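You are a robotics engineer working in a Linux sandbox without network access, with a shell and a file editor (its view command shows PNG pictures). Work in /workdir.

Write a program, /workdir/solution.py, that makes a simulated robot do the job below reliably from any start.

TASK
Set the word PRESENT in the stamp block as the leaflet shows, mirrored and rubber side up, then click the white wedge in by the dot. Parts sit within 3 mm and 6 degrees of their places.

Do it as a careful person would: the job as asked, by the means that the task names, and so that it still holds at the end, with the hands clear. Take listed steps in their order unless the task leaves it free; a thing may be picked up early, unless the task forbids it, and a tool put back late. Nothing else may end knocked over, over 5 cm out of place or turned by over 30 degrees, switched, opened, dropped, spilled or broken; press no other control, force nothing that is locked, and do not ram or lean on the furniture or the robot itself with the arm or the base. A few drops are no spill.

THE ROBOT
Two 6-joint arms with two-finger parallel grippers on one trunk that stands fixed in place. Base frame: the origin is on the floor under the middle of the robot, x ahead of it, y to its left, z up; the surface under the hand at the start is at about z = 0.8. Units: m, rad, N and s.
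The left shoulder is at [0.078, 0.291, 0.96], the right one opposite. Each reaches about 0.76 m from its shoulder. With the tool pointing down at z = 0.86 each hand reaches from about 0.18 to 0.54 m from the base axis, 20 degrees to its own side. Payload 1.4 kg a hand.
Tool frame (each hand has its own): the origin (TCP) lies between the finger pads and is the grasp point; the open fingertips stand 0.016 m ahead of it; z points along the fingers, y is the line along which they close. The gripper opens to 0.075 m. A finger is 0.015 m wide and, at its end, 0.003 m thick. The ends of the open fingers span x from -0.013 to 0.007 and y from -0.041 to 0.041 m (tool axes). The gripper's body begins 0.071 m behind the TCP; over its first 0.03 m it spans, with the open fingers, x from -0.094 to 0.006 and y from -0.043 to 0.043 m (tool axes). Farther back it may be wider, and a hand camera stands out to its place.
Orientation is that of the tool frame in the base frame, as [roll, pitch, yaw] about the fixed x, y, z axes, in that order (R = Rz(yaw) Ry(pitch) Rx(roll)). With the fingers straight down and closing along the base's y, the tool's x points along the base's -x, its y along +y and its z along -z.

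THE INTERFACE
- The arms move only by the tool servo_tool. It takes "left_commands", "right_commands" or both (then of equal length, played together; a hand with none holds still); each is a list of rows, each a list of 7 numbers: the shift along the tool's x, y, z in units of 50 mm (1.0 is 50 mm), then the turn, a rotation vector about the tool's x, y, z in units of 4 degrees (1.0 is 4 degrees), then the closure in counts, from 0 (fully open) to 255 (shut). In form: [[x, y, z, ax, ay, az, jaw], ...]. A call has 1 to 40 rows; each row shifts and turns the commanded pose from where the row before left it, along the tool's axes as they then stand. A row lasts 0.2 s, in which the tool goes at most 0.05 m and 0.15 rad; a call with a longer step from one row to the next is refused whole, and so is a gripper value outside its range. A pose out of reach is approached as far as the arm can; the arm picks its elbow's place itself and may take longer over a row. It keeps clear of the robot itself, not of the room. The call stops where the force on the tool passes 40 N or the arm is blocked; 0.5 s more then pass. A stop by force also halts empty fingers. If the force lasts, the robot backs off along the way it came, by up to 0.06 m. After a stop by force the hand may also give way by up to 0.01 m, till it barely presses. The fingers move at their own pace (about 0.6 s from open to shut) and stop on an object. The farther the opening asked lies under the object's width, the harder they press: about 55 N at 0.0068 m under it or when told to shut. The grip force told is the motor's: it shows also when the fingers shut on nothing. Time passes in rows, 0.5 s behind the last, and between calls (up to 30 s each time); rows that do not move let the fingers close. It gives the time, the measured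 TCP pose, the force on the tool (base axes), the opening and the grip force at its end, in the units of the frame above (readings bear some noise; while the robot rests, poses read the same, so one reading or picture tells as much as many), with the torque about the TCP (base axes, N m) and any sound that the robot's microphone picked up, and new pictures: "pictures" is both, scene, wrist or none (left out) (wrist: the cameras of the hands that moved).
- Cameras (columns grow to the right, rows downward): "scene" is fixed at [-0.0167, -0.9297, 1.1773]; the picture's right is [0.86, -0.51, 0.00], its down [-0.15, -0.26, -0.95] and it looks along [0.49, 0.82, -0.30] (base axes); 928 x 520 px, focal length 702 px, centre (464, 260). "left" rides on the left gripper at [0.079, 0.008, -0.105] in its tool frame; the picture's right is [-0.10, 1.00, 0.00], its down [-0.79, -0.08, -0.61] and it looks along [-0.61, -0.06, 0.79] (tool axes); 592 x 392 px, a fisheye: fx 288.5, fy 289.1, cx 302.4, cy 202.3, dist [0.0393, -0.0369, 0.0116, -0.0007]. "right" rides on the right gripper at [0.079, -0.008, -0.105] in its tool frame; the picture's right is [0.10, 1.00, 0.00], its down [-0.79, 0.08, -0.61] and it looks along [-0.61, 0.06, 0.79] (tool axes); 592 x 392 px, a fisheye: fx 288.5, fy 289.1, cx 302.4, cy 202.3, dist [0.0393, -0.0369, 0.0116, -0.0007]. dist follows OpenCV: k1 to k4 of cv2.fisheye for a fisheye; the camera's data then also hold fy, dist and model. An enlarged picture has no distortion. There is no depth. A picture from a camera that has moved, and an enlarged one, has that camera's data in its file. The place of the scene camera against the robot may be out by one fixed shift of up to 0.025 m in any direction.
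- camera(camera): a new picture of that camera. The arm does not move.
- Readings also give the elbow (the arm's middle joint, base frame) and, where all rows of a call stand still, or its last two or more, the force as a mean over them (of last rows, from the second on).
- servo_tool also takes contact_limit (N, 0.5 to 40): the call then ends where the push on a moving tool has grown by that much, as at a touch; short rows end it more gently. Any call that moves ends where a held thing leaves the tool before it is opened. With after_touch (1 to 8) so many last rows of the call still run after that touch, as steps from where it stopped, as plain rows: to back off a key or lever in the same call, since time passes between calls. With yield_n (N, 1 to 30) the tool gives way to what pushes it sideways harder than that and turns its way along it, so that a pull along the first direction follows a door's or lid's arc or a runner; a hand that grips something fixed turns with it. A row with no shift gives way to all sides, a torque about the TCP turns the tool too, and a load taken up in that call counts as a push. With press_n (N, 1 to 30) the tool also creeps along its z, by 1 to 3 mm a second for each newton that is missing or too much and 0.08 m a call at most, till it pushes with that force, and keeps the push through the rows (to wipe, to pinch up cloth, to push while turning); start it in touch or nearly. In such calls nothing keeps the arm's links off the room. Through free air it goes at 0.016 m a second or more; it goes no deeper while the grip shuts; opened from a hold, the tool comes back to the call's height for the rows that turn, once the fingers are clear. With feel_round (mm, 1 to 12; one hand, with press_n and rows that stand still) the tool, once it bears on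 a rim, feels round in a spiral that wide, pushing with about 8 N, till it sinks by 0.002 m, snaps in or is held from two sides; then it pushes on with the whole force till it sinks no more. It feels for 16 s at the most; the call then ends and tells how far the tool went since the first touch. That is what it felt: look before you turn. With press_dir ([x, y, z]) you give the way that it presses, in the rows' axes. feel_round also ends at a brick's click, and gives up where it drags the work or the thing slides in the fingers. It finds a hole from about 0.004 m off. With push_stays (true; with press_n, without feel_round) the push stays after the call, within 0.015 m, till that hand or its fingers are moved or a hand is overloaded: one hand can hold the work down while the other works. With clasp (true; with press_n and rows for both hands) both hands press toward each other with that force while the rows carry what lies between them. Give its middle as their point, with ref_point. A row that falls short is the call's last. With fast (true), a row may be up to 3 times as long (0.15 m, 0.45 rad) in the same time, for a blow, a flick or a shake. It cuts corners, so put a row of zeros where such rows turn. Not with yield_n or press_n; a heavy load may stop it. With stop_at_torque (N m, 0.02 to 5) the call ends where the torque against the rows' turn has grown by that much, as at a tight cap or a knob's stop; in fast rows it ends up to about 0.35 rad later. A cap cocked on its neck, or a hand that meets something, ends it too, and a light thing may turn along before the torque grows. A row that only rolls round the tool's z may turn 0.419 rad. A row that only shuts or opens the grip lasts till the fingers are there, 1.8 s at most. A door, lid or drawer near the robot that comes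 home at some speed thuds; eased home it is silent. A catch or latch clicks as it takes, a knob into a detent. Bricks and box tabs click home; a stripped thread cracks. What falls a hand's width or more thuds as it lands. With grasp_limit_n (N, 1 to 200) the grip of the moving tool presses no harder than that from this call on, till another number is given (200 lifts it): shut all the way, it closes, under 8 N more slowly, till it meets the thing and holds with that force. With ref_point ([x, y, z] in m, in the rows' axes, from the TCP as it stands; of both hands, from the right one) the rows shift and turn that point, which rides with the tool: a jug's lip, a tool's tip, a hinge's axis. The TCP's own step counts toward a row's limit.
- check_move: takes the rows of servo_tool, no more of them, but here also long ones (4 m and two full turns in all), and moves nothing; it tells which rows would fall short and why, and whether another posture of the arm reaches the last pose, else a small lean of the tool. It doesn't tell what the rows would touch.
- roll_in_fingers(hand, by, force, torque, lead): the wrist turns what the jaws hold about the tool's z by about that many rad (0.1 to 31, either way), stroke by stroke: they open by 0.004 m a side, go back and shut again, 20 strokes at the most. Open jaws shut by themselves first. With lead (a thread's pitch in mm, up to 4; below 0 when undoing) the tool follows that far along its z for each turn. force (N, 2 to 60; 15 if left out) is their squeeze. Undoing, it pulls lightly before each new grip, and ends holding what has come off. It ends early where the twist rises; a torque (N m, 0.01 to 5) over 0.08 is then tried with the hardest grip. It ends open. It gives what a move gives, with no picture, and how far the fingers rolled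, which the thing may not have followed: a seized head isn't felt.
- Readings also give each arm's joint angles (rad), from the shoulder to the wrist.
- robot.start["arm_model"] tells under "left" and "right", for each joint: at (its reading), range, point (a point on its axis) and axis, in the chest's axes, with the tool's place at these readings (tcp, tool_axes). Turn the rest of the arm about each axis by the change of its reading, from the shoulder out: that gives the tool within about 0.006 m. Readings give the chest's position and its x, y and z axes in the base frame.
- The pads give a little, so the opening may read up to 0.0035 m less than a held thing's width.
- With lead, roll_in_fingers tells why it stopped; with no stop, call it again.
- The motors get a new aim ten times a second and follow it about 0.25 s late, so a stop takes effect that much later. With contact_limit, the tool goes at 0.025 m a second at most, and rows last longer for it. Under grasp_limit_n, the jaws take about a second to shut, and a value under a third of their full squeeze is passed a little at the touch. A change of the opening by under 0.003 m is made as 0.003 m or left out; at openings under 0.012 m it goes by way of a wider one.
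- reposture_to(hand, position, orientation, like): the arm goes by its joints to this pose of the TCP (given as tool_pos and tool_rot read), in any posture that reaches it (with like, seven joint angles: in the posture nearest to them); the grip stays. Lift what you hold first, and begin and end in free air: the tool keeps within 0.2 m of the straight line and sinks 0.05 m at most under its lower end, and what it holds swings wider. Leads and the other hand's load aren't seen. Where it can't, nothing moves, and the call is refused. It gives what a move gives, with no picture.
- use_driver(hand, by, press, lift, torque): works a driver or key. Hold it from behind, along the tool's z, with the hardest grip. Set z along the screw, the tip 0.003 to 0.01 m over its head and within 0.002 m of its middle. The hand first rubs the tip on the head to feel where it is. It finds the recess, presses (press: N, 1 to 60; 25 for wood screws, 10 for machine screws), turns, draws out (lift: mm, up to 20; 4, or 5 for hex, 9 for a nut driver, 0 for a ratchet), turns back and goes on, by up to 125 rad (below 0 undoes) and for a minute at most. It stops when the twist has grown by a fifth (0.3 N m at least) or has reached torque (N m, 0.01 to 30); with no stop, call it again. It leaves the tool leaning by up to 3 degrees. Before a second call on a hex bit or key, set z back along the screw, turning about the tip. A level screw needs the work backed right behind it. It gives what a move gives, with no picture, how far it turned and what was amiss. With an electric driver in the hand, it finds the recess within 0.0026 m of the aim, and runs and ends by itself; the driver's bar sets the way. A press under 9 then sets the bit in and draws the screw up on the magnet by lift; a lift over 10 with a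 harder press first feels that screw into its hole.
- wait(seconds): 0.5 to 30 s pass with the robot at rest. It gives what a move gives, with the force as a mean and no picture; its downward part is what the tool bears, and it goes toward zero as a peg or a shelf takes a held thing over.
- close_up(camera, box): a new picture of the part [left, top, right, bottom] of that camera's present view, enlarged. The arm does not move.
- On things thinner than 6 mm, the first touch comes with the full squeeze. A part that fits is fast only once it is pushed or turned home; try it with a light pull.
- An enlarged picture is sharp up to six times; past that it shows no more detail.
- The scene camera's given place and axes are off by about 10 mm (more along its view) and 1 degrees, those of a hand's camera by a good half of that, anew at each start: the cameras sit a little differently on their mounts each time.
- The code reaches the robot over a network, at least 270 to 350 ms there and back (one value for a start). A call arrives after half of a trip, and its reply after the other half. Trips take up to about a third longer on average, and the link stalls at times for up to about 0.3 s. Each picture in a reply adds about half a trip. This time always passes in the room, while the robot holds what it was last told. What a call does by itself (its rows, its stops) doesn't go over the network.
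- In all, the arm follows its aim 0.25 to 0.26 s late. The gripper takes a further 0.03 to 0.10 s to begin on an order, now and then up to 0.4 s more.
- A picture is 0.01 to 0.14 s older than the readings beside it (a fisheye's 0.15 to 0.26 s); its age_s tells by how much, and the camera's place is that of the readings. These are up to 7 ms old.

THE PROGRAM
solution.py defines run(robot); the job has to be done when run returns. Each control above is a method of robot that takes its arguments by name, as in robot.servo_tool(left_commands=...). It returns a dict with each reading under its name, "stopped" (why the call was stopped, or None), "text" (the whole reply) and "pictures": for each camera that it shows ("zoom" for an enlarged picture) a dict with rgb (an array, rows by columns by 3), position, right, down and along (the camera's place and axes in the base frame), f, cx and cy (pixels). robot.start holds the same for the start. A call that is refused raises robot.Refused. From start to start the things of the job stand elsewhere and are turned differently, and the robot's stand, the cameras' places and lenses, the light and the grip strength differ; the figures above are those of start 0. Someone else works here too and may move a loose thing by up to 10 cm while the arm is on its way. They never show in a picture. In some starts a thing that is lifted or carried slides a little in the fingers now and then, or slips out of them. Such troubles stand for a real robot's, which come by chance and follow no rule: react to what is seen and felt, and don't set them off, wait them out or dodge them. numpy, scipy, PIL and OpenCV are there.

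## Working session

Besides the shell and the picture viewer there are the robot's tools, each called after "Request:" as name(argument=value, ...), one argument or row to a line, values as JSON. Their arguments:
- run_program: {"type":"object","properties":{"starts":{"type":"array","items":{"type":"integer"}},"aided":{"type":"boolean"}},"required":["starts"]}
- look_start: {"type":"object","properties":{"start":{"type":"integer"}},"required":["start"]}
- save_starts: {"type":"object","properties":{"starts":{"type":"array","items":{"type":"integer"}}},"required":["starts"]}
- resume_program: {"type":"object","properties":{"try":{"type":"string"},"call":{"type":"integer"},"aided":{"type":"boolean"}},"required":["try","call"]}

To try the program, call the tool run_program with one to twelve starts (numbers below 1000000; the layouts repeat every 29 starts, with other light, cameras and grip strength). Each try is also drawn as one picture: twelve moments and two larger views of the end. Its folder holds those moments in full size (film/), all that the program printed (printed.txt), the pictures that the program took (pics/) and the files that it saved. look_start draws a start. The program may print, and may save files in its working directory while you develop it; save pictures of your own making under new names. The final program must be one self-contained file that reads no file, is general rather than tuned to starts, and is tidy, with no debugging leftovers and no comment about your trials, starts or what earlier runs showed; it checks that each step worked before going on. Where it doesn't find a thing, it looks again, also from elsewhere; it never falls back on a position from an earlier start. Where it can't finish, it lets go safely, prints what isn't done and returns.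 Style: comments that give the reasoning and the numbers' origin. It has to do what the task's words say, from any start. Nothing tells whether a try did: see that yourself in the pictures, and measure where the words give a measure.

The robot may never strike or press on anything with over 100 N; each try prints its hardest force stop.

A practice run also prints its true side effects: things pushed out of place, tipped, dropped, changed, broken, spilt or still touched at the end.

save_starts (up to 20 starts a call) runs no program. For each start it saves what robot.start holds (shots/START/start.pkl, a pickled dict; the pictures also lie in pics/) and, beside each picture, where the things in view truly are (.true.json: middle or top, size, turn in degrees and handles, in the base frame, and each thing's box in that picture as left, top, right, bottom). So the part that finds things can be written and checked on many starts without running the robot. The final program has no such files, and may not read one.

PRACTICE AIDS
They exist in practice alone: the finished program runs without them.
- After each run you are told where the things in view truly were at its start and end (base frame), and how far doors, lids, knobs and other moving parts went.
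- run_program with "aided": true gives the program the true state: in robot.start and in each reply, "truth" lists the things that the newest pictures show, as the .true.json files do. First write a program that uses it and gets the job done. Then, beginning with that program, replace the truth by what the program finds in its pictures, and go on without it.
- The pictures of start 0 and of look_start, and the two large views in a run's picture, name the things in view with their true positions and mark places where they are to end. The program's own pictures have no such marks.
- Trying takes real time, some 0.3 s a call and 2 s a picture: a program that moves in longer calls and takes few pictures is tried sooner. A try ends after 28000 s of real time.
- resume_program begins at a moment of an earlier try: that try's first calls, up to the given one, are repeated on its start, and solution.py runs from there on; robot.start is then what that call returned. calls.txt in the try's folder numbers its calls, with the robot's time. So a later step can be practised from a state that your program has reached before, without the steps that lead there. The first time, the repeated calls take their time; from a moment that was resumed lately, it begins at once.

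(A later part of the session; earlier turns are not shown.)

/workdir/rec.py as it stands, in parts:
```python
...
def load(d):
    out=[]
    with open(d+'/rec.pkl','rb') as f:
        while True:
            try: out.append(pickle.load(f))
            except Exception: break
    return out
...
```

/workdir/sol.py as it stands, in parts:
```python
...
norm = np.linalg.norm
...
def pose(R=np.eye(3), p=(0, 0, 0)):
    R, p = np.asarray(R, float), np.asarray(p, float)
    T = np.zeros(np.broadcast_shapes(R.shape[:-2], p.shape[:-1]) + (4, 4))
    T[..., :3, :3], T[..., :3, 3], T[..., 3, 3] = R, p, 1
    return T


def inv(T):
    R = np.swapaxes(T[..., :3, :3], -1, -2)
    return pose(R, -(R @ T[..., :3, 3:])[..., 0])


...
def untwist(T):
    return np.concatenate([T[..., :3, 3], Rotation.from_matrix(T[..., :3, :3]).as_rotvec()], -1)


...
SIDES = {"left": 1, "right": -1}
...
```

```bash
cd /workdir && cat > x9.py <<'EOF'
import rec,glob,sys
from sol import *
np.set_printoptions(precision=2,suppress=True,linewidth=200)
def cam(p): return pose(Rotation.from_matrix(np.c_[p['right'],p['down'],p['along']]).as_matrix(),p['position'])
def rd(r,s): return pose(Rotation.from_euler('xyz',r[s+'_tool_rot']).as_matrix(),r[s+'_tool_pos'])
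A=[]
for d in sorted(glob.glob('runs/%s_*'%sys.argv[1])):
    L=rec.load(d); last=None; M={s:inv(rd(L[0][2],s))@cam(L[0][2]['pictures'][s]) for s in SIDES}; rows=None
    for n,(name,kw,r) in enumerate(L):
        if name=='camera':
            s=kw['camera']; p=r['pictures'][s]; e=untwist(inv(rd(last,s))@cam(p)@inv(M[s]))*1e3
            if L[n-1][0]=='servo_tool' and s+'_commands' in L[n-1][1]:
                R=np.array(L[n-1][1][s+'_commands']); A.append((len(R),norm(R[-1,:3])*50,norm(R[-1,3:6])*4,norm(e[:3]),norm(e[3:])))
                if norm(e[:3])>2: print(d,n,np.array(A[-1]),e)
        elif 'left_tool_pos' in r: last=r
A=np.array(A)
for lo,hi in((0,3),(3,8),(8,16),(16,28),(28,50)):
    m=(A[:,1]>=lo)&(A[:,1]<hi); print(lo,hi,m.sum(),np.percentile(A[m,3],[50,90,100]),np.percentile(A[m,4],[50,90,100]))
EOF
python3 x9.py 010 | cut -c1-200
```

```text
runs/010_start0 23 [17.    9.1   6.96  2.5   3.59] [ 2.42  0.46  0.39  0.7   3.04 -1.79]
runs/010_start0 27 [ 2.   11.59  0.29  2.55  2.62] [ 2.46  0.45  0.53  0.43  2.45 -0.82]
runs/010_start0 32 [5.   7.49 0.   2.77 2.74] [ 2.72  0.4   0.37 -0.62  2.43 -1.09]
runs/010_start0 59 [ 9.   22.95  0.97  2.14  1.45] [ 1.07 -1.85 -0.09  1.4   0.23 -0.3 ]
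runs/010_start0 66 [1.   3.33 0.37 2.21 2.18] [ 1.25 -1.81  0.16  1.01  1.48 -1.23]
runs/010_start0 70 [1.   1.44 0.25 2.02 2.61] [ 0.99 -1.72 -0.39  2.57  0.45 -0.02]
runs/010_start0 80 [4.   8.77 0.   2.3  1.52] [ 1.17 -1.97 -0.24  1.17  0.39 -0.88]
runs/010_start0 84 [26.   14.3   7.17  2.47  1.82] [ 1.08 -2.21  0.28  1.42  1.11 -0.25]
runs/010_start0 89 [ 1.   20.56  1.8   3.97 14.03] [  1.22   0.61   3.73 -12.2    5.25  -4.5 ]
runs/010_start0 94 [ 1.   32.2   1.7   3.23  5.25] [ 1.1  -3.03  0.1   5.08  1.34  0.03]
runs/010_start0 99 [ 1.   31.31  5.04  5.87  7.16] [ 3.66 -0.68 -4.54  6.89  0.09  1.94]
runs/010_start0 104 [ 3.   10.41  5.16  2.88  3.42] [ 1.3  -2.53  0.44  3.08  1.48 -0.  ]
runs/010_start0 109 [ 2.   20.31  0.21  2.29  3.58] [ 0.98 -1.98  0.58  2.28  1.89 -2.01]
runs/010_start0 114 [ 2.   27.8   1.08  2.67  2.14] [ 1.2  -2.34  0.43  2.05  0.55  0.25]
runs/010_start0 119 [ 2.   27.45  0.94  2.87  2.32] [ 1.24 -2.57  0.32  2.06  0.89 -0.61]
runs/010_start0 124 [ 2.   27.6   1.21  3.08  4.05] [ 1.43 -2.71  0.27  3.85  1.25  0.13]
runs/010_start0 129 [ 2.   27.89  1.18  2.83  1.79] [ 1.83 -1.89  1.05  0.92  1.47  0.42]
runs/010_start0 134 [ 2.   26.82  0.9   2.99  2.35] [ 0.85 -2.51  1.39  1.45  1.84 -0.2 ]
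runs/010_start0 139 [ 2.   25.51  1.09  2.57  4.16] [ 0.74 -2.43  0.4   3.52  2.16 -0.52]
runs/010_start0 144 [ 2.   26.81  1.22  2.83  4.9 ] [ 0.74 -2.73 -0.14  4.32  2.01 -1.1 ]
runs/010_start0 149 [ 2.   27.7   1.06  2.79  4.79] [ 1.22 -2.51 -0.02  3.77  2.84  0.86]
runs/010_start1 54 [4.   8.73 0.01 2.51 3.23] [-0.84  2.27  0.66 -2.68  1.72 -0.54]
runs/010_start1 86 [14.   11.34  6.86  2.24  3.08] [-2.19  0.29 -0.36 -2.53 -1.44  1.  ]
runs/010_start1 103 [ 4.   26.18  5.59  2.22  3.46] [-2.13  0.39 -0.49 -3.31  0.56  0.82]
runs/010_start1 107 [12.   13.76  6.71  2.34  2.49] [-2.34 -0.01 -0.1  -2.35 -0.78  0.28]
runs/010_start1 183 [7.   4.19 6.23 2.2  3.3 ] [-1.08  1.89  0.29 -2.89 -1.55  0.33]
runs/010_start1 187 [3.   5.96 0.09 2.29 2.74] [-0.59  2.19  0.35 -2.73 -0.13 -0.21]
runs/010_start1 293 [ 1.   10.11  1.25  2.17  1.52] [-2.13 -0.34  0.3   0.84 -1.26  0.07]
runs/010_start1 355 [1.   1.1  0.22 2.41 2.73] [-0.97  2.09  0.71 -2.64  0.1  -0.66]
runs/010_start1 370 [6.   2.44 6.4  2.16 1.98] [-0.96  1.91  0.32 -1.68 -0.64  0.82]
runs/010_start1 384 [17.    7.95  7.31  2.27  2.08] [-2.25  0.28 -0.16 -2.02 -0.44  0.24]
runs/010_start1 402 [32.    5.79  7.39  2.11  0.92] [-2.11  0.09 -0.11 -0.14 -0.78 -0.47]
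runs/010_start1 444 [17.   32.17  0.47  2.08  3.34] [-1.87  0.14 -0.89 -2.57 -2.06  0.52]
runs/010_start1 463 [33.    6.79  7.15  2.17  2.81] [-0.64  2.03  0.38 -2.47 -1.26  0.43]
runs/010_start1 465 [2.   8.81 0.35 2.21 1.39] [-0.8   2.02  0.38 -1.06 -0.05 -0.9 ]
runs/010_start1 467 [12.    0.    0.    2.32  1.86] [-0.99  2.1  -0.1  -1.63  0.82  0.37]
runs/010_start1 469 [12.    0.    0.    2.09  1.49] [-0.87  1.89  0.14 -1.37  0.26 -0.54]
runs/010_start1 471 [12.    0.    0.    2.25  2.68] [-0.94  2.05 -0.02 -2.63  0.38  0.35]
runs/010_start1 473 [12.    0.    0.    2.28  2.39] [-1.04  2.01  0.28 -2.24  0.56  0.6 ]
runs/010_start1 476 [2.   0.   0.   2.09 1.74] [-0.77  1.94  0.11 -1.15 -1.12  0.67]
runs/010_start12 40 [1.   2.43 0.51 2.43 1.99] [ 1.59 -1.79 -0.4   0.71  1.83 -0.3 ]
runs/010_start12 45 [1.   9.93 1.62 2.46 1.  ] [ 1.59 -1.87 -0.06  0.2   0.85 -0.47]
runs/010_start12 49 [1.   0.47 0.37 2.03 1.52] [ 1.37 -1.47 -0.31  1.13  0.66  0.79]
runs/010_start12 61 [1.   3.73 0.65 2.11 0.5 ] [ 1.26 -1.69  0.04  0.23 -0.44 -0.04]
runs/010_start12 78 [20.   36.77  0.99  2.6   7.06] [-0.72 -2.5   0.19  3.61 -1.89  5.77]
runs/010_start12 117 [3.   8.58 0.16 2.24 1.28] [1.82 1.24 0.43 0.16 0.77 1.  ]
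runs/010_start12 126 [4.   8.77 0.   2.03 2.63] [ 1.55  1.32 -0.06 -2.13  1.53 -0.14]
runs/010_start12 148 [13.   11.39  6.19  2.33  3.13] [ 1.3   1.89  0.43 -2.96  0.27  1.  ]
runs/010_start12 152 [2.   7.47 0.15 2.07 2.23] [ 1.77  0.88  0.63 -0.01  2.23 -0.12]
runs/010_start12 155 [3.   3.11 0.08 2.03 1.72] [ 1.61  1.23 -0.12  0.11  1.72 -0.01]
runs/010_start12 164 [17.   19.55  6.97  2.5   4.17] [ 0.37 -2.43  0.43  2.39 -1.38 -3.13]
runs/010_start12 167 [7.   9.51 7.09 2.77 3.36] [ 1.16 -2.5  -0.19  1.82  0.54  2.77]
runs/010_start12 174 [19.   39.28  5.33  2.15  0.75] [1.61 1.41 0.13 0.26 0.47 0.53]
runs/010_start12 187 [ 8.   32.14  1.27  2.21  2.51] [ 1.75  1.35  0.   -0.1   2.45 -0.54]
runs/010_start12 199 [4.   8.78 0.   2.04 2.32] [ 1.49  1.39  0.18 -0.49  1.68  1.53]
runs/010_start12 225 [1.   2.31 0.32 2.02 2.24] [ 1.39  1.46 -0.14 -1.33  1.72  0.56]
runs/010_start12 230 [1.   2.78 0.71 2.02 2.78] [ 1.3   1.54  0.1  -0.15  2.54  1.12]
runs/010_start12 239 [4.   3.09 0.15 2.08 0.84] [ 1.67  1.22  0.24 -0.17  0.72 -0.39]
runs/010_start12 313 [19.   18.65  7.24  2.24  1.99] [ 1.62 -1.48  0.46  0.63  1.55  1.07]
runs/010_start12 331 [ 3.   22.13  5.19  2.23  4.99] [ 1.88 -0.31  1.15  3.45  3.44  1.06]
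runs/010_start12 335 [17.   39.23  4.23  2.25  2.35] [ 0.47 -1.73  1.37  2.14  0.75  0.62]
runs/010_start12 343 [19.   18.49  7.2   2.18  1.76] [ 1.4  -1.67 -0.17  1.25  0.88  0.87]
runs/010_start12 388 [6.   8.63 5.91 2.57 5.06] [ 1.79  0.88  1.62 -2.31  2.48  3.75]
runs/010_start12 396 [19.   18.38  7.26  2.27  2.08] [ 1.46 -1.69 -0.37  1.93 -0.56  0.51]
runs/010_start12 412 [ 4.   35.8   5.08  2.05  6.76] [ 1.48 -1.1   0.89  4.04  5.16  1.65]
runs/010_start12 426 [19.   18.48  7.2   2.48  2.3 ] [ 1.46 -1.98 -0.28  2.17 -0.33  0.69]
runs/010_start12 468 [6.   8.28 5.89 2.02 1.66] [ 0.92  0.3   1.77 -1.38  0.66  0.66]
runs/010_start18 85 [22.   15.5   7.41  2.49  1.05] [ 0.61  2.39  0.39 -0.59 -0.71 -0.49]
runs/010_start2 63 [5.   7.54 0.   2.5  2.09] [ 2.21 -0.9  -0.76  1.76 -1.02 -0.47]
runs/010_start2 103 [4.   8.73 0.01 2.37 0.82] [ 2.05 -0.37 -1.13 -0.05 -0.56  0.6 ]
runs/010_start2 106 [ 7.   29.81  6.61  2.48 11.15] [ 2.08 -0.66 -1.18  4.64  7.29  7.05]
runs/010_start2 120 [ 2.   11.83  0.28  2.56  1.12] [ 2.52 -0.29  0.33 -0.13 -1.09  0.21]
runs/010_start2 160 [5.   8.15 6.81 2.04 2.58] [ 1.89 -0.71 -0.28  1.66 -1.76 -0.9 ]
runs/010_start2 167 [14.   11.53  6.9   2.12  2.7 ] [-0.06  2.03 -0.62  2.54  0.32  0.84]
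runs/010_start2 174 [11.   39.96  2.87  2.09  7.01] [-2.06  0.31 -0.21  0.39 -6.95  0.82]
runs/010_start2 177 [17.   24.58  7.4   2.14  3.35] [ 2.   -0.51  0.56  2.41 -2.26 -0.57]
runs/010_start2 183 [11.    8.6   7.02  2.43  2.  ] [ 2.39 -0.45  0.13 -1.78 -0.88  0.19]
runs/010_start2 206 [11.    8.52  7.02  2.31  1.84] [ 2.26 -0.49  0.08 -1.81 -0.25  0.13]
runs/010_start2 220 [20.   20.4   6.98  2.3   2.08] [ 2.12 -0.81  0.36  0.47 -1.65  1.17]
runs/010_start2 225 [ 3.   11.57  5.56  2.06  4.28] [ 1.86 -0.9   0.04 -0.23 -4.17  0.94]
runs/010_start2 228 [ 2.   15.67  4.67  2.33  2.09] [ 2.17  0.72  0.45 -1.02  0.26 -1.81]
runs/010_start2 256 [5.   8.33 6.8  2.15 2.36] [ 2.   -0.8   0.1   2.32 -0.19 -0.37]
runs/010_start2 273 [15.   25.13  7.44  2.14  3.93] [ 1.89 -0.72  0.71  1.98 -3.07 -1.45]
runs/010_start2 286 [14.   11.66  6.89  2.03  1.2 ] [ 0.68  1.68 -0.93  0.98 -0.1  -0.68]
runs/010_start2 296 [17.   24.86  7.44  2.48 10.68] [ 1.15 -2.19 -0.    9.8  -2.73 -3.26]
runs/010_start2 313 [18.   17.81  6.94  2.54  1.41] [ 2.21 -1.06  0.65 -0.88 -0.83  0.72]
runs/010_start2 319 [15.   25.84  7.28  2.36  0.62] [ 2.14 -0.98  0.2   0.27 -0.3   0.47]
runs/010_start2 348 [26.    9.17  7.19  2.12  2.11] [ 1.86  0.38  0.94  0.09 -2.11 -0.05]
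runs/010_start2 352 [3.   8.93 0.18 2.29 1.61] [ 2.17  0.43  0.58  0.52 -1.51 -0.2 ]
runs/010_start2 359 [4.   7.55 0.01 2.25 0.86] [ 2.09  0.41  0.74  0.33 -0.14 -0.78]
runs/010_start2 387 [18.    4.53  7.1   2.4   1.45] [ 2.3   0.05  0.68 -0.22 -0.87 -1.15]
runs/010_start2 391 [ 2.   11.47  0.18  2.33  4.22] [ 2.21 -0.22  0.7   3.79 -1.86  0.09]
runs/010_start2 396 [5.   7.56 0.   2.83 1.24] [ 2.63 -0.03  1.04  0.77 -0.84  0.49]
runs/010_start20 36 [ 4.   28.66  6.89  2.78  1.6 ] [-1.85  2.07  0.06  0.16  0.94 -1.29]
runs/010_start20 42 [5.   6.49 6.12 2.61 1.94] [-2.37  1.08  0.1   1.26 -0.19 -1.47]
runs/010_start20 60 [13.   14.2   7.14  2.07  2.75] [ 0.38 -2.03  0.03  1.97  0.74 -1.77]
runs/010_start20 67 [1.   1.98 0.46 2.01 1.49] [ 0.24 -1.98 -0.24  0.83  0.47 -1.15]
runs/010_start20 70 [5.   3.45 0.12 2.38 1.53] [ 0.23 -2.34 -0.35  1.16  0.86 -0.49]
runs/010_start20 76 [4.   8.76 0.   2.35 1.17] [ 0.18 -2.29 -0.48 -0.43  1.09 -0.05]
runs/010_start20 79 [5.   7.8  7.19 2.05 1.41] [-0.51 -1.98 -0.05 -0.5   0.21 -1.3 ]
runs/010_start20 83 [26.   25.58  5.94  2.4   2.99] [-1.62  1.75  0.33 -0.84 -2.83 -0.49]
runs/010_start20 103 [21.    5.61  7.41  2.09  2.05] [-1.67  1.26 -0.04  1.96 -0.25  0.53]
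runs/010_start20 115 [5.   7.5  0.   2.01 2.31] [-1.04 -1.53  0.8   1.66  0.77 -1.4 ]
runs/010_start20 129 [19.   39.2   4.8   3.03  1.94] [-0.37 -2.97 -0.41  1.01  0.77  1.47]
runs/010_start20 133 [3.   7.43 0.28 2.36 2.14] [ 0.3  -2.33 -0.16 -0.2   1.99 -0.77]
runs/010_start20 147 [1.   1.96 0.23 2.06 0.68] [ 0.16 -2.05 -0.1   0.58 -0.25  0.26]
runs/010_start20 150 [1.   5.96 1.73 2.4  1.81] [ 0.22 -2.38 -0.19  0.91  0.77 -1.37]
runs/010_start20 153 [4.   3.79 0.16 2.14 1.31] [ 0.24 -2.12 -0.13  1.2   0.43 -0.3 ]
runs/010_start20 158 [4.   8.76 0.   2.24 1.18] [ 0.08 -2.23 -0.19  0.41  1.03 -0.4 ]
runs/010_start20 178 [18.    7.87  7.28  2.27  1.28] [ 0.18 -2.26 -0.18  0.97  0.65 -0.52]
runs/010_start21 18 [8.   2.72 6.75 2.26 6.67] [-0.51 -1.08 -1.91  6.61 -0.81  0.49]
runs/010_start21 33 [11.   12.18  7.19  2.01  2.16] [-0.43  1.82 -0.74 -1.91  0.99 -0.15]
runs/010_start21 40 [1.   1.16 0.31 2.33 2.12] [ 0.2   2.17 -0.82 -1.51  1.44 -0.35]
runs/010_start21 52 [1.   4.74 0.53 2.07 2.36] [ 0.2   2.04 -0.23 -2.26  0.49  0.48]
runs/010_start21 56 [ 1.   10.03  1.56  2.19  1.57] [-0.21  2.17 -0.16 -0.98  0.72  0.99]
runs/010_start21 66 [1.   6.28 0.63 2.1  1.61] [-0.36  2.06  0.11 -1.16  1.07  0.34]
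runs/010_start21 71 [ 1.   16.89  1.71  2.05  1.4 ] [-0.07  2.01 -0.4  -1.27  0.58  0.09]
runs/010_start21 83 [1.   8.28 0.93 2.01 1.96] [ 0.25  1.95 -0.45 -1.41  1.23  0.57]
runs/010_start21 108 [23.   14.14  7.25  2.45  5.77] [-0.9   2.09 -0.91 -1.54  1.02 -5.47]
runs/010_start21 115 [1.   2.07 0.26 2.03 1.78] [ 0.06  2.02 -0.16 -1.22  1.29 -0.09]
runs/010_start21 134 [1.   5.91 0.92 2.93 1.94] [-1.1   2.69 -0.37 -0.71  0.26 -1.78]
runs/010_start21 139 [1.   4.68 0.74 2.24 2.36] [-0.57  2.11 -0.5  -1.91 -0.79 -1.14]
runs/010_start21 158 [5.   6.24 7.07 2.31 2.36] [-0.5   2.21 -0.44 -2.34  0.24 -0.07]
runs/010_start21 162 [ 9.   22.5   6.9   2.86  5.65] [-0.68  2.77 -0.12 -1.84  0.62 -5.31]
runs/010_start21 166 [ 9.   22.5   6.94  3.21  4.1 ] [-0.35  3.18  0.22 -4.09  0.27 -0.07]
runs/010_start21 170 [ 9.   22.47  6.91  2.24  3.06] [-0.85  2.05 -0.32 -0.97  0.31 -2.89]
runs/010_start21 174 [ 9.   22.25  6.91  2.85  2.71] [-0.58  2.79  0.09 -2.5  -0.79  0.67]
runs/010_start21 178 [ 9.   22.42  6.89  2.4   1.22] [-0.43  2.34 -0.28 -1.19 -0.16  0.22]
runs/010_start21 182 [ 9.   22.3   6.89  2.14  1.67] [-0.76  2.   -0.14 -1.36  0.93  0.27]
runs/010_start21 186 [ 9.   22.21  6.9   2.86  3.76] [-1.09  2.64 -0.08 -2.21  1.51 -2.65]
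runs/010_start21 190 [ 9.   22.25  6.92  3.    3.68] [-0.17  2.99  0.16 -3.4  -1.41  0.02]
runs/010_start21 196 [ 9.   22.28  6.89  3.57  3.14] [-0.84  3.47  0.1  -2.96  0.9  -0.55]
runs/010_start21 200 [ 9.   22.34  6.9   2.41  2.74] [-0.38  2.38  0.08 -2.7  -0.48  0.02]
runs/010_start21 204 [ 9.   22.24  6.91  2.28  2.29] [-0.4   2.24 -0.14 -0.69  1.94 -1.  ]
runs/010_start21 208 [ 9.   22.25  6.91  2.33  2.52] [-0.52  2.27  0.11 -2.03 -0.35  1.46]
runs/010_start21 212 [ 9.   22.24  6.88  2.14  2.47] [-0.81  1.98 -0.06 -2.34  0.06  0.79]
runs/010_start21 216 [ 9.   22.2   6.89  2.44  3.42] [-0.5   2.38  0.11 -3.21  0.03  1.18]
runs/010_start21 220 [ 9.   22.25  6.89  2.57  4.35] [-0.37  2.53 -0.21 -4.05 -0.65 -1.44]
runs/010_start21 224 [ 9.   22.21  6.9   2.29  3.57] [-0.42  2.25  0.02 -3.43  0.69  0.72]
runs/010_start21 228 [ 9.   22.2   6.89  2.76  5.2 ] [-1.07  2.5   0.46 -2.88  0.16 -4.33]
runs/010_start21 234 [ 9.   22.2   6.92  2.56  2.28] [-0.42  2.51  0.29 -2.08  0.76 -0.52]
runs/010_start21 238 [ 9.   22.27  6.9   2.62  3.11] [-0.7   2.53 -0.01 -2.52  0.1  -1.82]
runs/010_start21 242 [ 9.   22.22  6.9   2.65  2.28] [-1.09  2.4   0.32 -2.12  0.24 -0.78]
runs/010_start21 246 [ 9.   22.2   6.91  2.45  2.63] [-0.68  2.35  0.07 -2.63 -0.06 -0.14]
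runs/010_start21 250 [ 9.   22.22  6.9   2.27  2.91] [-0.52  2.21 -0.03 -2.87 -0.44  0.26]
runs/010_start21 254 [ 9.   22.19  6.89  2.31  2.22] [-0.47  2.26  0.08 -1.83  1.1  -0.61]
runs/010_start21 258 [ 9.   22.21  6.9   2.65  1.86] [-0.68  2.56  0.07 -1.82 -0.19 -0.32]
runs/010_start21 262 [ 9.   22.22  6.9   2.43  2.68] [-0.89  2.26  0.22 -1.79  0.19  1.99]
runs/010_start21 266 [ 9.   22.18  6.88  2.56  3.58] [-0.72  2.46 -0.02 -3.23 -0.43  1.47]
runs/010_start21 272 [ 9.   22.23  6.89  2.5   2.01] [-0.52  2.44 -0.04 -1.96  0.28  0.33]
runs/010_start21 276 [ 9.   22.18  6.91  3.12  5.09] [-0.45  3.03  0.6  -5.   -0.85  0.38]
runs/010_start21 280 [ 9.   22.33  6.88  2.52  3.18] [-0.67  2.43 -0.16 -2.92 -1.13  0.54]
runs/010_start21 284 [ 9.   22.24  6.89  2.42  3.23] [-0.57  2.35  0.15 -3.1   0.85 -0.34]
runs/010_start21 288 [ 9.   22.17  6.9   2.27  1.31] [-0.57  2.19 -0.03 -1.25 -0.21 -0.35]
runs/010_start21 292 [ 9.   22.15  6.9   2.19  2.  ] [-0.32  2.16  0.02 -1.77  0.55 -0.76]
runs/010_start21 296 [ 9.   22.21  6.9   2.61  3.16] [-0.39  2.58 -0.04 -2.96  1.1   0.04]
runs/010_start21 300 [ 9.   22.25  6.9   2.31  1.65] [-0.71  2.2   0.03 -1.4   0.86 -0.06]
runs/010_start21 304 [ 9.   22.26  6.89  2.21  1.7 ] [-0.6   2.12 -0.04 -1.36  0.48  0.89]
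runs/010_start21 310 [ 9.   22.26  6.9   2.64  3.64] [-0.57  2.57 -0.06 -3.62  0.04  0.38]
runs/010_start21 314 [ 9.   22.15  6.89  2.22  2.66] [-0.49  2.16 -0.13 -2.51  0.54  0.68]
runs/010_start21 318 [ 9.   22.14  6.89  2.59  2.12] [-0.85  2.43  0.28 -1.96  0.59 -0.56]
runs/010_start21 322 [ 9.   22.16  6.9   2.59  3.2 ] [-0.63  2.51  0.05 -3.14 -0.28  0.57]
runs/010_start21 326 [ 9.   22.2   6.89  2.7   3.29] [-0.45  2.66  0.07 -3.23  0.31  0.59]
runs/010_start21 330 [ 9.   22.18  6.89  2.69  1.59] [-0.73  2.58 -0.21 -1.53  0.2  -0.39]
runs/010_start21 334 [ 9.   22.22  6.89  2.35  2.66] [-0.69  2.25 -0.06 -2.57  0.66  0.01]
runs/010_start21 338 [ 9.   22.21  6.9   2.75  3.46] [-0.83  2.59  0.4  -0.1   2.89 -1.91]
runs/010_start21 342 [ 9.   22.16  6.91  2.63  1.28] [-0.83  2.49  0.15 -1.05  0.59  0.42]
runs/010_start21 348 [ 9.   22.22  6.88  2.42  2.91] [-0.79  2.27  0.29 -0.76  0.84 -2.68]
runs/010_start21 352 [ 9.   22.11  6.92  2.69  2.41] [-0.54  2.63  0.19 -2.25 -0.13 -0.85]
runs/010_start21 356 [ 9.   22.2   6.89  2.2   1.9 ] [-0.57  2.1  -0.36 -0.16  0.55  1.81]
runs/010_start21 360 [ 9.   22.13  6.89  2.13  5.07] [-0.71  2.01  0.05 -2.52  2.18 -3.82]
runs/010_start21 364 [ 9.   22.06  6.91  2.47  2.39] [-0.76  2.35 -0.1  -2.38 -0.26 -0.02]
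runs/010_start21 368 [ 9.   22.17  6.9   2.59  2.83] [-0.38  2.55  0.15 -2.64 -1.01 -0.12]
runs/010_start21 372 [ 9.   22.21  6.91  3.12  4.25] [-0.76  2.94  0.7  -2.08  3.1  -2.02]
runs/010_start21 376 [ 9.   22.25  6.9   2.97  5.63] [-0.87  2.83  0.27 -5.51 -0.38  1.06]
runs/010_start21 380 [ 9.   22.26  6.89  2.82  2.67] [-0.85  2.68  0.14 -2.61  0.36 -0.41]
runs/010_start21 386 [ 9.   22.15  6.9   2.66  1.61] [-0.53  2.61  0.01 -1.57 -0.34  0.02]
runs/010_start21 390 [ 9.   22.14  6.89  2.64  2.53] [-0.68  2.53  0.36 -2.25 -0.89  0.76]
runs/010_start21 394 [ 9.   22.22  6.89  2.33  2.52] [-0.8   2.19 -0.11 -2.3  -1.    0.3 ]
runs/010_start21 398 [ 9.   22.13  6.89  2.43  3.54] [-0.74  2.31  0.1  -3.5   0.29  0.45]
runs/010_start21 402 [ 9.   22.1   6.89  2.67  3.28] [-0.96  2.49  0.05 -3.05 -0.38 -1.12]
runs/010_start21 406 [ 9.   22.13  6.89  2.18  0.77] [ 0.43  2.07  0.5  -0.24  0.31  0.67]
runs/010_start21 410 [ 9.   22.26  6.89  2.29  2.44] [-0.72  2.17  0.03 -1.92 -1.13 -1.01]
runs/010_start21 414 [ 9.   22.19  6.9   2.56  2.82] [-0.7   2.44  0.26 -2.79 -0.15  0.36]
runs/010_start21 418 [ 9.   22.19  6.9   2.44  2.34] [-0.5   2.39  0.03 -2.28 -0.07 -0.51]
runs/010_start21 424 [ 9.   22.19  6.89  3.59  4.24] [-0.93  3.45  0.38 -4.22  0.34 -0.04]
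runs/010_start21 428 [ 9.   22.21  6.9   3.07  3.3 ] [ 0.05  3.05  0.27 -2.79  1.64 -0.64]
runs/010_start21 432 [ 9.   22.14  6.9   2.43  2.73] [-0.7   2.33 -0.06 -2.59  0.19 -0.86]
runs/010_start21 436 [ 9.   22.12  6.89  2.95  5.96] [-1.52  2.52  0.24 -4.71 -0.32 -3.63]
runs/010_start21 440 [ 9.   22.11  6.91  2.6   3.91] [-0.58  2.53  0.01 -3.19  1.17  1.93]
runs/010_start21 444 [ 9.   22.29  6.9   2.5   2.78] [-0.5   2.45  0.04 -2.2   1.6   0.59]
runs/010_start21 448 [ 9.   22.2   6.9   2.6   3.05] [-1.12  2.35  0.13 -2.76  0.15 -1.31]
runs/010_start21 452 [ 9.   22.07  6.91  3.68  4.18] [-0.5   3.5   1.04 -4.08  0.87 -0.19]
runs/010_start21 456 [ 9.   22.36  6.9   2.99  3.34] [-0.04  2.99 -0.08 -3.02 -0.58  1.3 ]
runs/010_start21 462 [ 9.   22.32  6.89  2.33  2.6 ] [-0.81  2.18 -0.01 -2.37  0.95  0.45]
runs/010_start21 466 [ 9.   22.12  6.9   2.25  2.03] [-0.57  2.18 -0.07 -1.96  0.01  0.53]
runs/010_start21 470 [ 9.   22.21  6.89  2.63  2.77] [-0.5   2.58 -0.   -2.76 -0.23 -0.11]
runs/010_start21 474 [ 9.   22.19  6.9   3.43  2.96] [-0.57  3.36  0.41 -2.86  0.31  0.71]
runs/010_start21 478 [ 9.   22.41  6.9   3.14  2.09] [-0.42  3.1  -0.21 -2.07  0.01  0.26]
runs/010_start21 482 [ 9.   22.29  6.89  2.47  3.39] [-0.62  2.38  0.16 -3.17  1.15  0.34]
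runs/010_start21 486 [ 9.   22.09  6.9   3.37  3.46] [-1.31  3.07  0.44 -2.24  1.79 -1.93]
runs/010_start21 490 [ 9.   22.2   6.91  2.58  3.22] [-0.59  2.52  0.08 -3.05  0.63 -0.84]
runs/010_start21 494 [ 9.   22.18  6.9   2.36  2.48] [-0.66  2.26  0.09 -2.47 -0.15 -0.15]
runs/010_start21 500 [ 9.   22.19  6.89  2.47  4.51] [-1.13  2.18 -0.19 -0.86  0.2  -4.43]
runs/010_start21 504 [ 9.   22.1   6.93  2.29  1.74] [-0.51  2.22  0.26 -1.72 -0.18  0.17]
runs/010_start21 508 [ 9.   22.23  6.9   2.75  3.15] [-0.61  2.68  0.22 -3.09 -0.12  0.57]
runs/010_start21 512 [ 9.   22.19  6.89  2.82  2.44] [-0.28  2.79  0.27 -1.1  -0.81  2.02]
runs/010_start21 516 [ 9.   22.14  6.89  2.56  2.87] [-0.81  2.43 -0.04 -2.3   0.98 -1.41]
runs/010_start21 520 [ 9.   22.11  6.91  2.62  2.37] [-0.73  2.51  0.06 -2.16  0.98  0.01]
runs/010_start21 524 [ 9.   22.14  6.9   2.36  1.3 ] [-0.34  2.3  -0.41 -0.79  0.47 -0.91]
runs/010_start21 528 [ 9.   22.19  6.9   3.34  3.88] [-0.84  3.23 -0.05 -3.79  0.77 -0.33]
runs/010_start21 532 [ 9.   22.3   6.9   2.54  1.84] [-0.24  2.53 -0.   -1.82 -0.2   0.07]
runs/010_start21 538 [ 9.   22.23  6.9   3.35  4.98] [-0.48  3.3   0.32 -4.92  0.12  0.81]
runs/010_start21 542 [ 9.   22.17  6.88  2.33  1.39] [-0.85  2.16  0.2  -0.59  1.24 -0.2 ]
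runs/010_start21 546 [ 9.   22.12  6.89  2.62  2.49] [-0.51  2.55  0.32 -2.23 -0.69  0.86]
runs/010_start21 550 [ 9.   22.23  6.89  2.5   3.26] [-0.96  2.31 -0.09 -3.13 -0.48  0.8 ]
runs/010_start21 554 [ 9.   22.07  6.89  2.8   4.89] [-0.46  2.76  0.04 -4.77  0.95 -0.48]
runs/010_start21 558 [ 9.   22.18  6.9   3.25  3.39] [-0.54  3.15  0.55 -0.79  1.28 -3.04]
runs/010_start21 562 [ 9.   22.25  6.91  2.48  3.12] [-0.51  2.42  0.22 -3.05  0.67  0.16]
runs/010_start21 566 [ 9.   22.14  6.9   2.59  2.44] [-0.92  2.42 -0.09 -2.4  -0.16 -0.38]
runs/010_start21 570 [ 9.   22.12  6.9   2.66  2.94] [-0.41  2.63 -0.01 -2.94  0.18  0.05]
runs/010_start21 576 [ 9.   22.35  6.92  2.64  3.63] [-0.81  2.51 -0.04 -1.5   1.07 -3.13]
runs/010_start21 580 [ 9.   22.09  6.92  2.62  2.45] [-0.47  2.58 -0.04 -2.44  0.29 -0.  ]
runs/010_start21 584 [ 9.   22.17  6.89  2.63  3.38] [-0.92  2.46 -0.03 -3.36  0.32  0.24]
runs/010_start21 588 [ 9.   22.18  6.9   2.54  2.35] [-0.65  2.44  0.28 -2.07  1.09 -0.22]
runs/010_start21 592 [ 9.   22.19  6.89  2.39  4.12] [-0.46  2.34 -0.11 -4.08 -0.27 -0.55]
runs/010_start21 596 [ 9.   22.18  6.9   2.34  2.62] [-0.19  2.32  0.23 -1.96 -0.09  1.73]
runs/010_start21 600 [ 9.   22.2   6.88  2.91  2.45] [-0.85  2.78 -0.07 -2.39  0.32 -0.45]
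runs/010_start21 604 [ 9.   22.18  6.9   2.2   2.55] [-0.48  2.15  0.01 -2.46  0.55 -0.41]
runs/010_start21 608 [ 9.   22.09  6.92  2.37  2.86] [-0.66  2.27 -0.1  -2.51  0.86  1.07]
runs/010_start21 614 [ 9.   22.16  6.89  2.51  3.38] [-1.15  2.22  0.05 -1.52  1.07 -2.82]
runs/010_start21 618 [ 9.   21.99  6.9   2.86  1.85] [-0.54  2.79 -0.3  -1.66 -0.81 -0.14]
runs/010_start21 622 [ 9.   22.26  6.9   2.56  2.97] [-1.    2.32 -0.43 -2.19  0.72 -1.87]
runs/010_start21 626 [ 9.   22.11  6.9   3.03  2.73] [-0.54  2.98 -0.    2.05 -0.22 -1.79]
runs/010_start21 630 [ 9.   22.14  6.92  2.7   3.46] [-0.94  2.54  0.08 -3.39  0.41  0.53]
runs/010_start21 634 [ 9.   22.17  6.91  2.49  2.16] [-0.68  2.34 -0.52 -1.38  0.27 -1.64]
runs/010_start21 638 [ 9.   22.16  6.9   2.29  2.64] [-0.58  2.22  0.12 -2.27  1.22  0.58]
runs/010_start21 642 [ 9.   22.18  6.9   2.74  2.51] [-0.7   2.62 -0.34 -2.43 -0.5  -0.36]
runs/010_start21 646 [ 9.   22.16  6.9   2.43  2.65] [-0.64  2.34 -0.11 -2.5  -0.56 -0.66]
runs/010_start5 68 [15.   32.16  0.29  2.24  2.58] [ 2.14 -0.12  0.64 -2.43 -0.29  0.81]
runs/010_start5 180 [13.   31.56  0.3   2.09  1.92] [ 2.02  0.16 -0.5  -1.18  0.62  1.38]
runs/010_start5 251 [19.   30.11  0.09  2.13  3.21] [ 1.25  0.97  1.43 -2.93  0.6  -1.17]
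runs/010_start5 263 [16.   24.22  6.76  2.16  3.01] [ 1.94 -0.52  0.8  -1.   -0.33  2.81]
runs/010_start5 324 [1.   5.96 1.19 2.44 5.38] [-0.34  2.38 -0.41 -1.66  4.8   1.79]
runs/010_start5 563 [4.   7.57 0.   2.32 2.98] [ 2.29 -0.35 -0.11  2.14  0.23  2.06]
0 3 74 [1.58 2.14 2.43] [1.76 2.72 6.67]
3 8 223 [1.47 2.11 2.93] [1.55 2.8  7.9 ]
8 16 209 [1.57 2.25 2.88] [1.89 3.32 5.77]
16 28 362 [1.52 2.73 3.97] [ 2.12  3.77 14.03]
28 50 125 [1.07 2.08 5.87] [ 2.1   3.45 11.15]
```

```bash
cd /workdir; ls; wc -l src/*.py
```

```text
__pycache__
build.py
cases.py
collect.py
core.py
data.py
dev.py
devlog.py
fits.pkl
getpic.py
gp.py
k2.py
kin.py
lg.sh
m1.png
m2.png
m3.png
mem.txt
mont.py
mounts.pkl
np_009_start4.pkl
np_009_start9.pkl
pics
places_009_start4.pkl
places_009_start9.pkl
plot.py
r4.txt
r9.txt
rec.py
replay.py
runs
shots
sol.py
sol_009.py
sol_010.py
solution.py
src
start0
state.py
t1.py
t10.py
t11.py
t2.py
t3.py
t4.py
t5.py
t6.py
t6b.py
t6b.txt
t7.py
t8.py
t9.py
tab.py
tops.pkl
u1.py
u2.py
u3.py
u4.py
u5.py
u6.py
u7.py
u8.py
u9.py
v1.py
v2.py
v3.py
v4.py
vis.py
w1.py
w10.py
w2.py
w3.py
w4.py
w5.py
w6.py
w7.py
w8.py
w9.py
x1.py
x2.py
x3.py
x4.py
x5.py
x6.py
x7.py
x8.py
x9.py
   114 src/0_head.py
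    75 src/1_arm.py
   160 src/2_things.py
   150 src/3_view.py
   247 src/4_find.py
   170 src/5_scene.py
    73 src/6_room.py
   283 src/7_hand.py
   178 src/8_plan.py
   563 src/9_job.py
  2013 total
```

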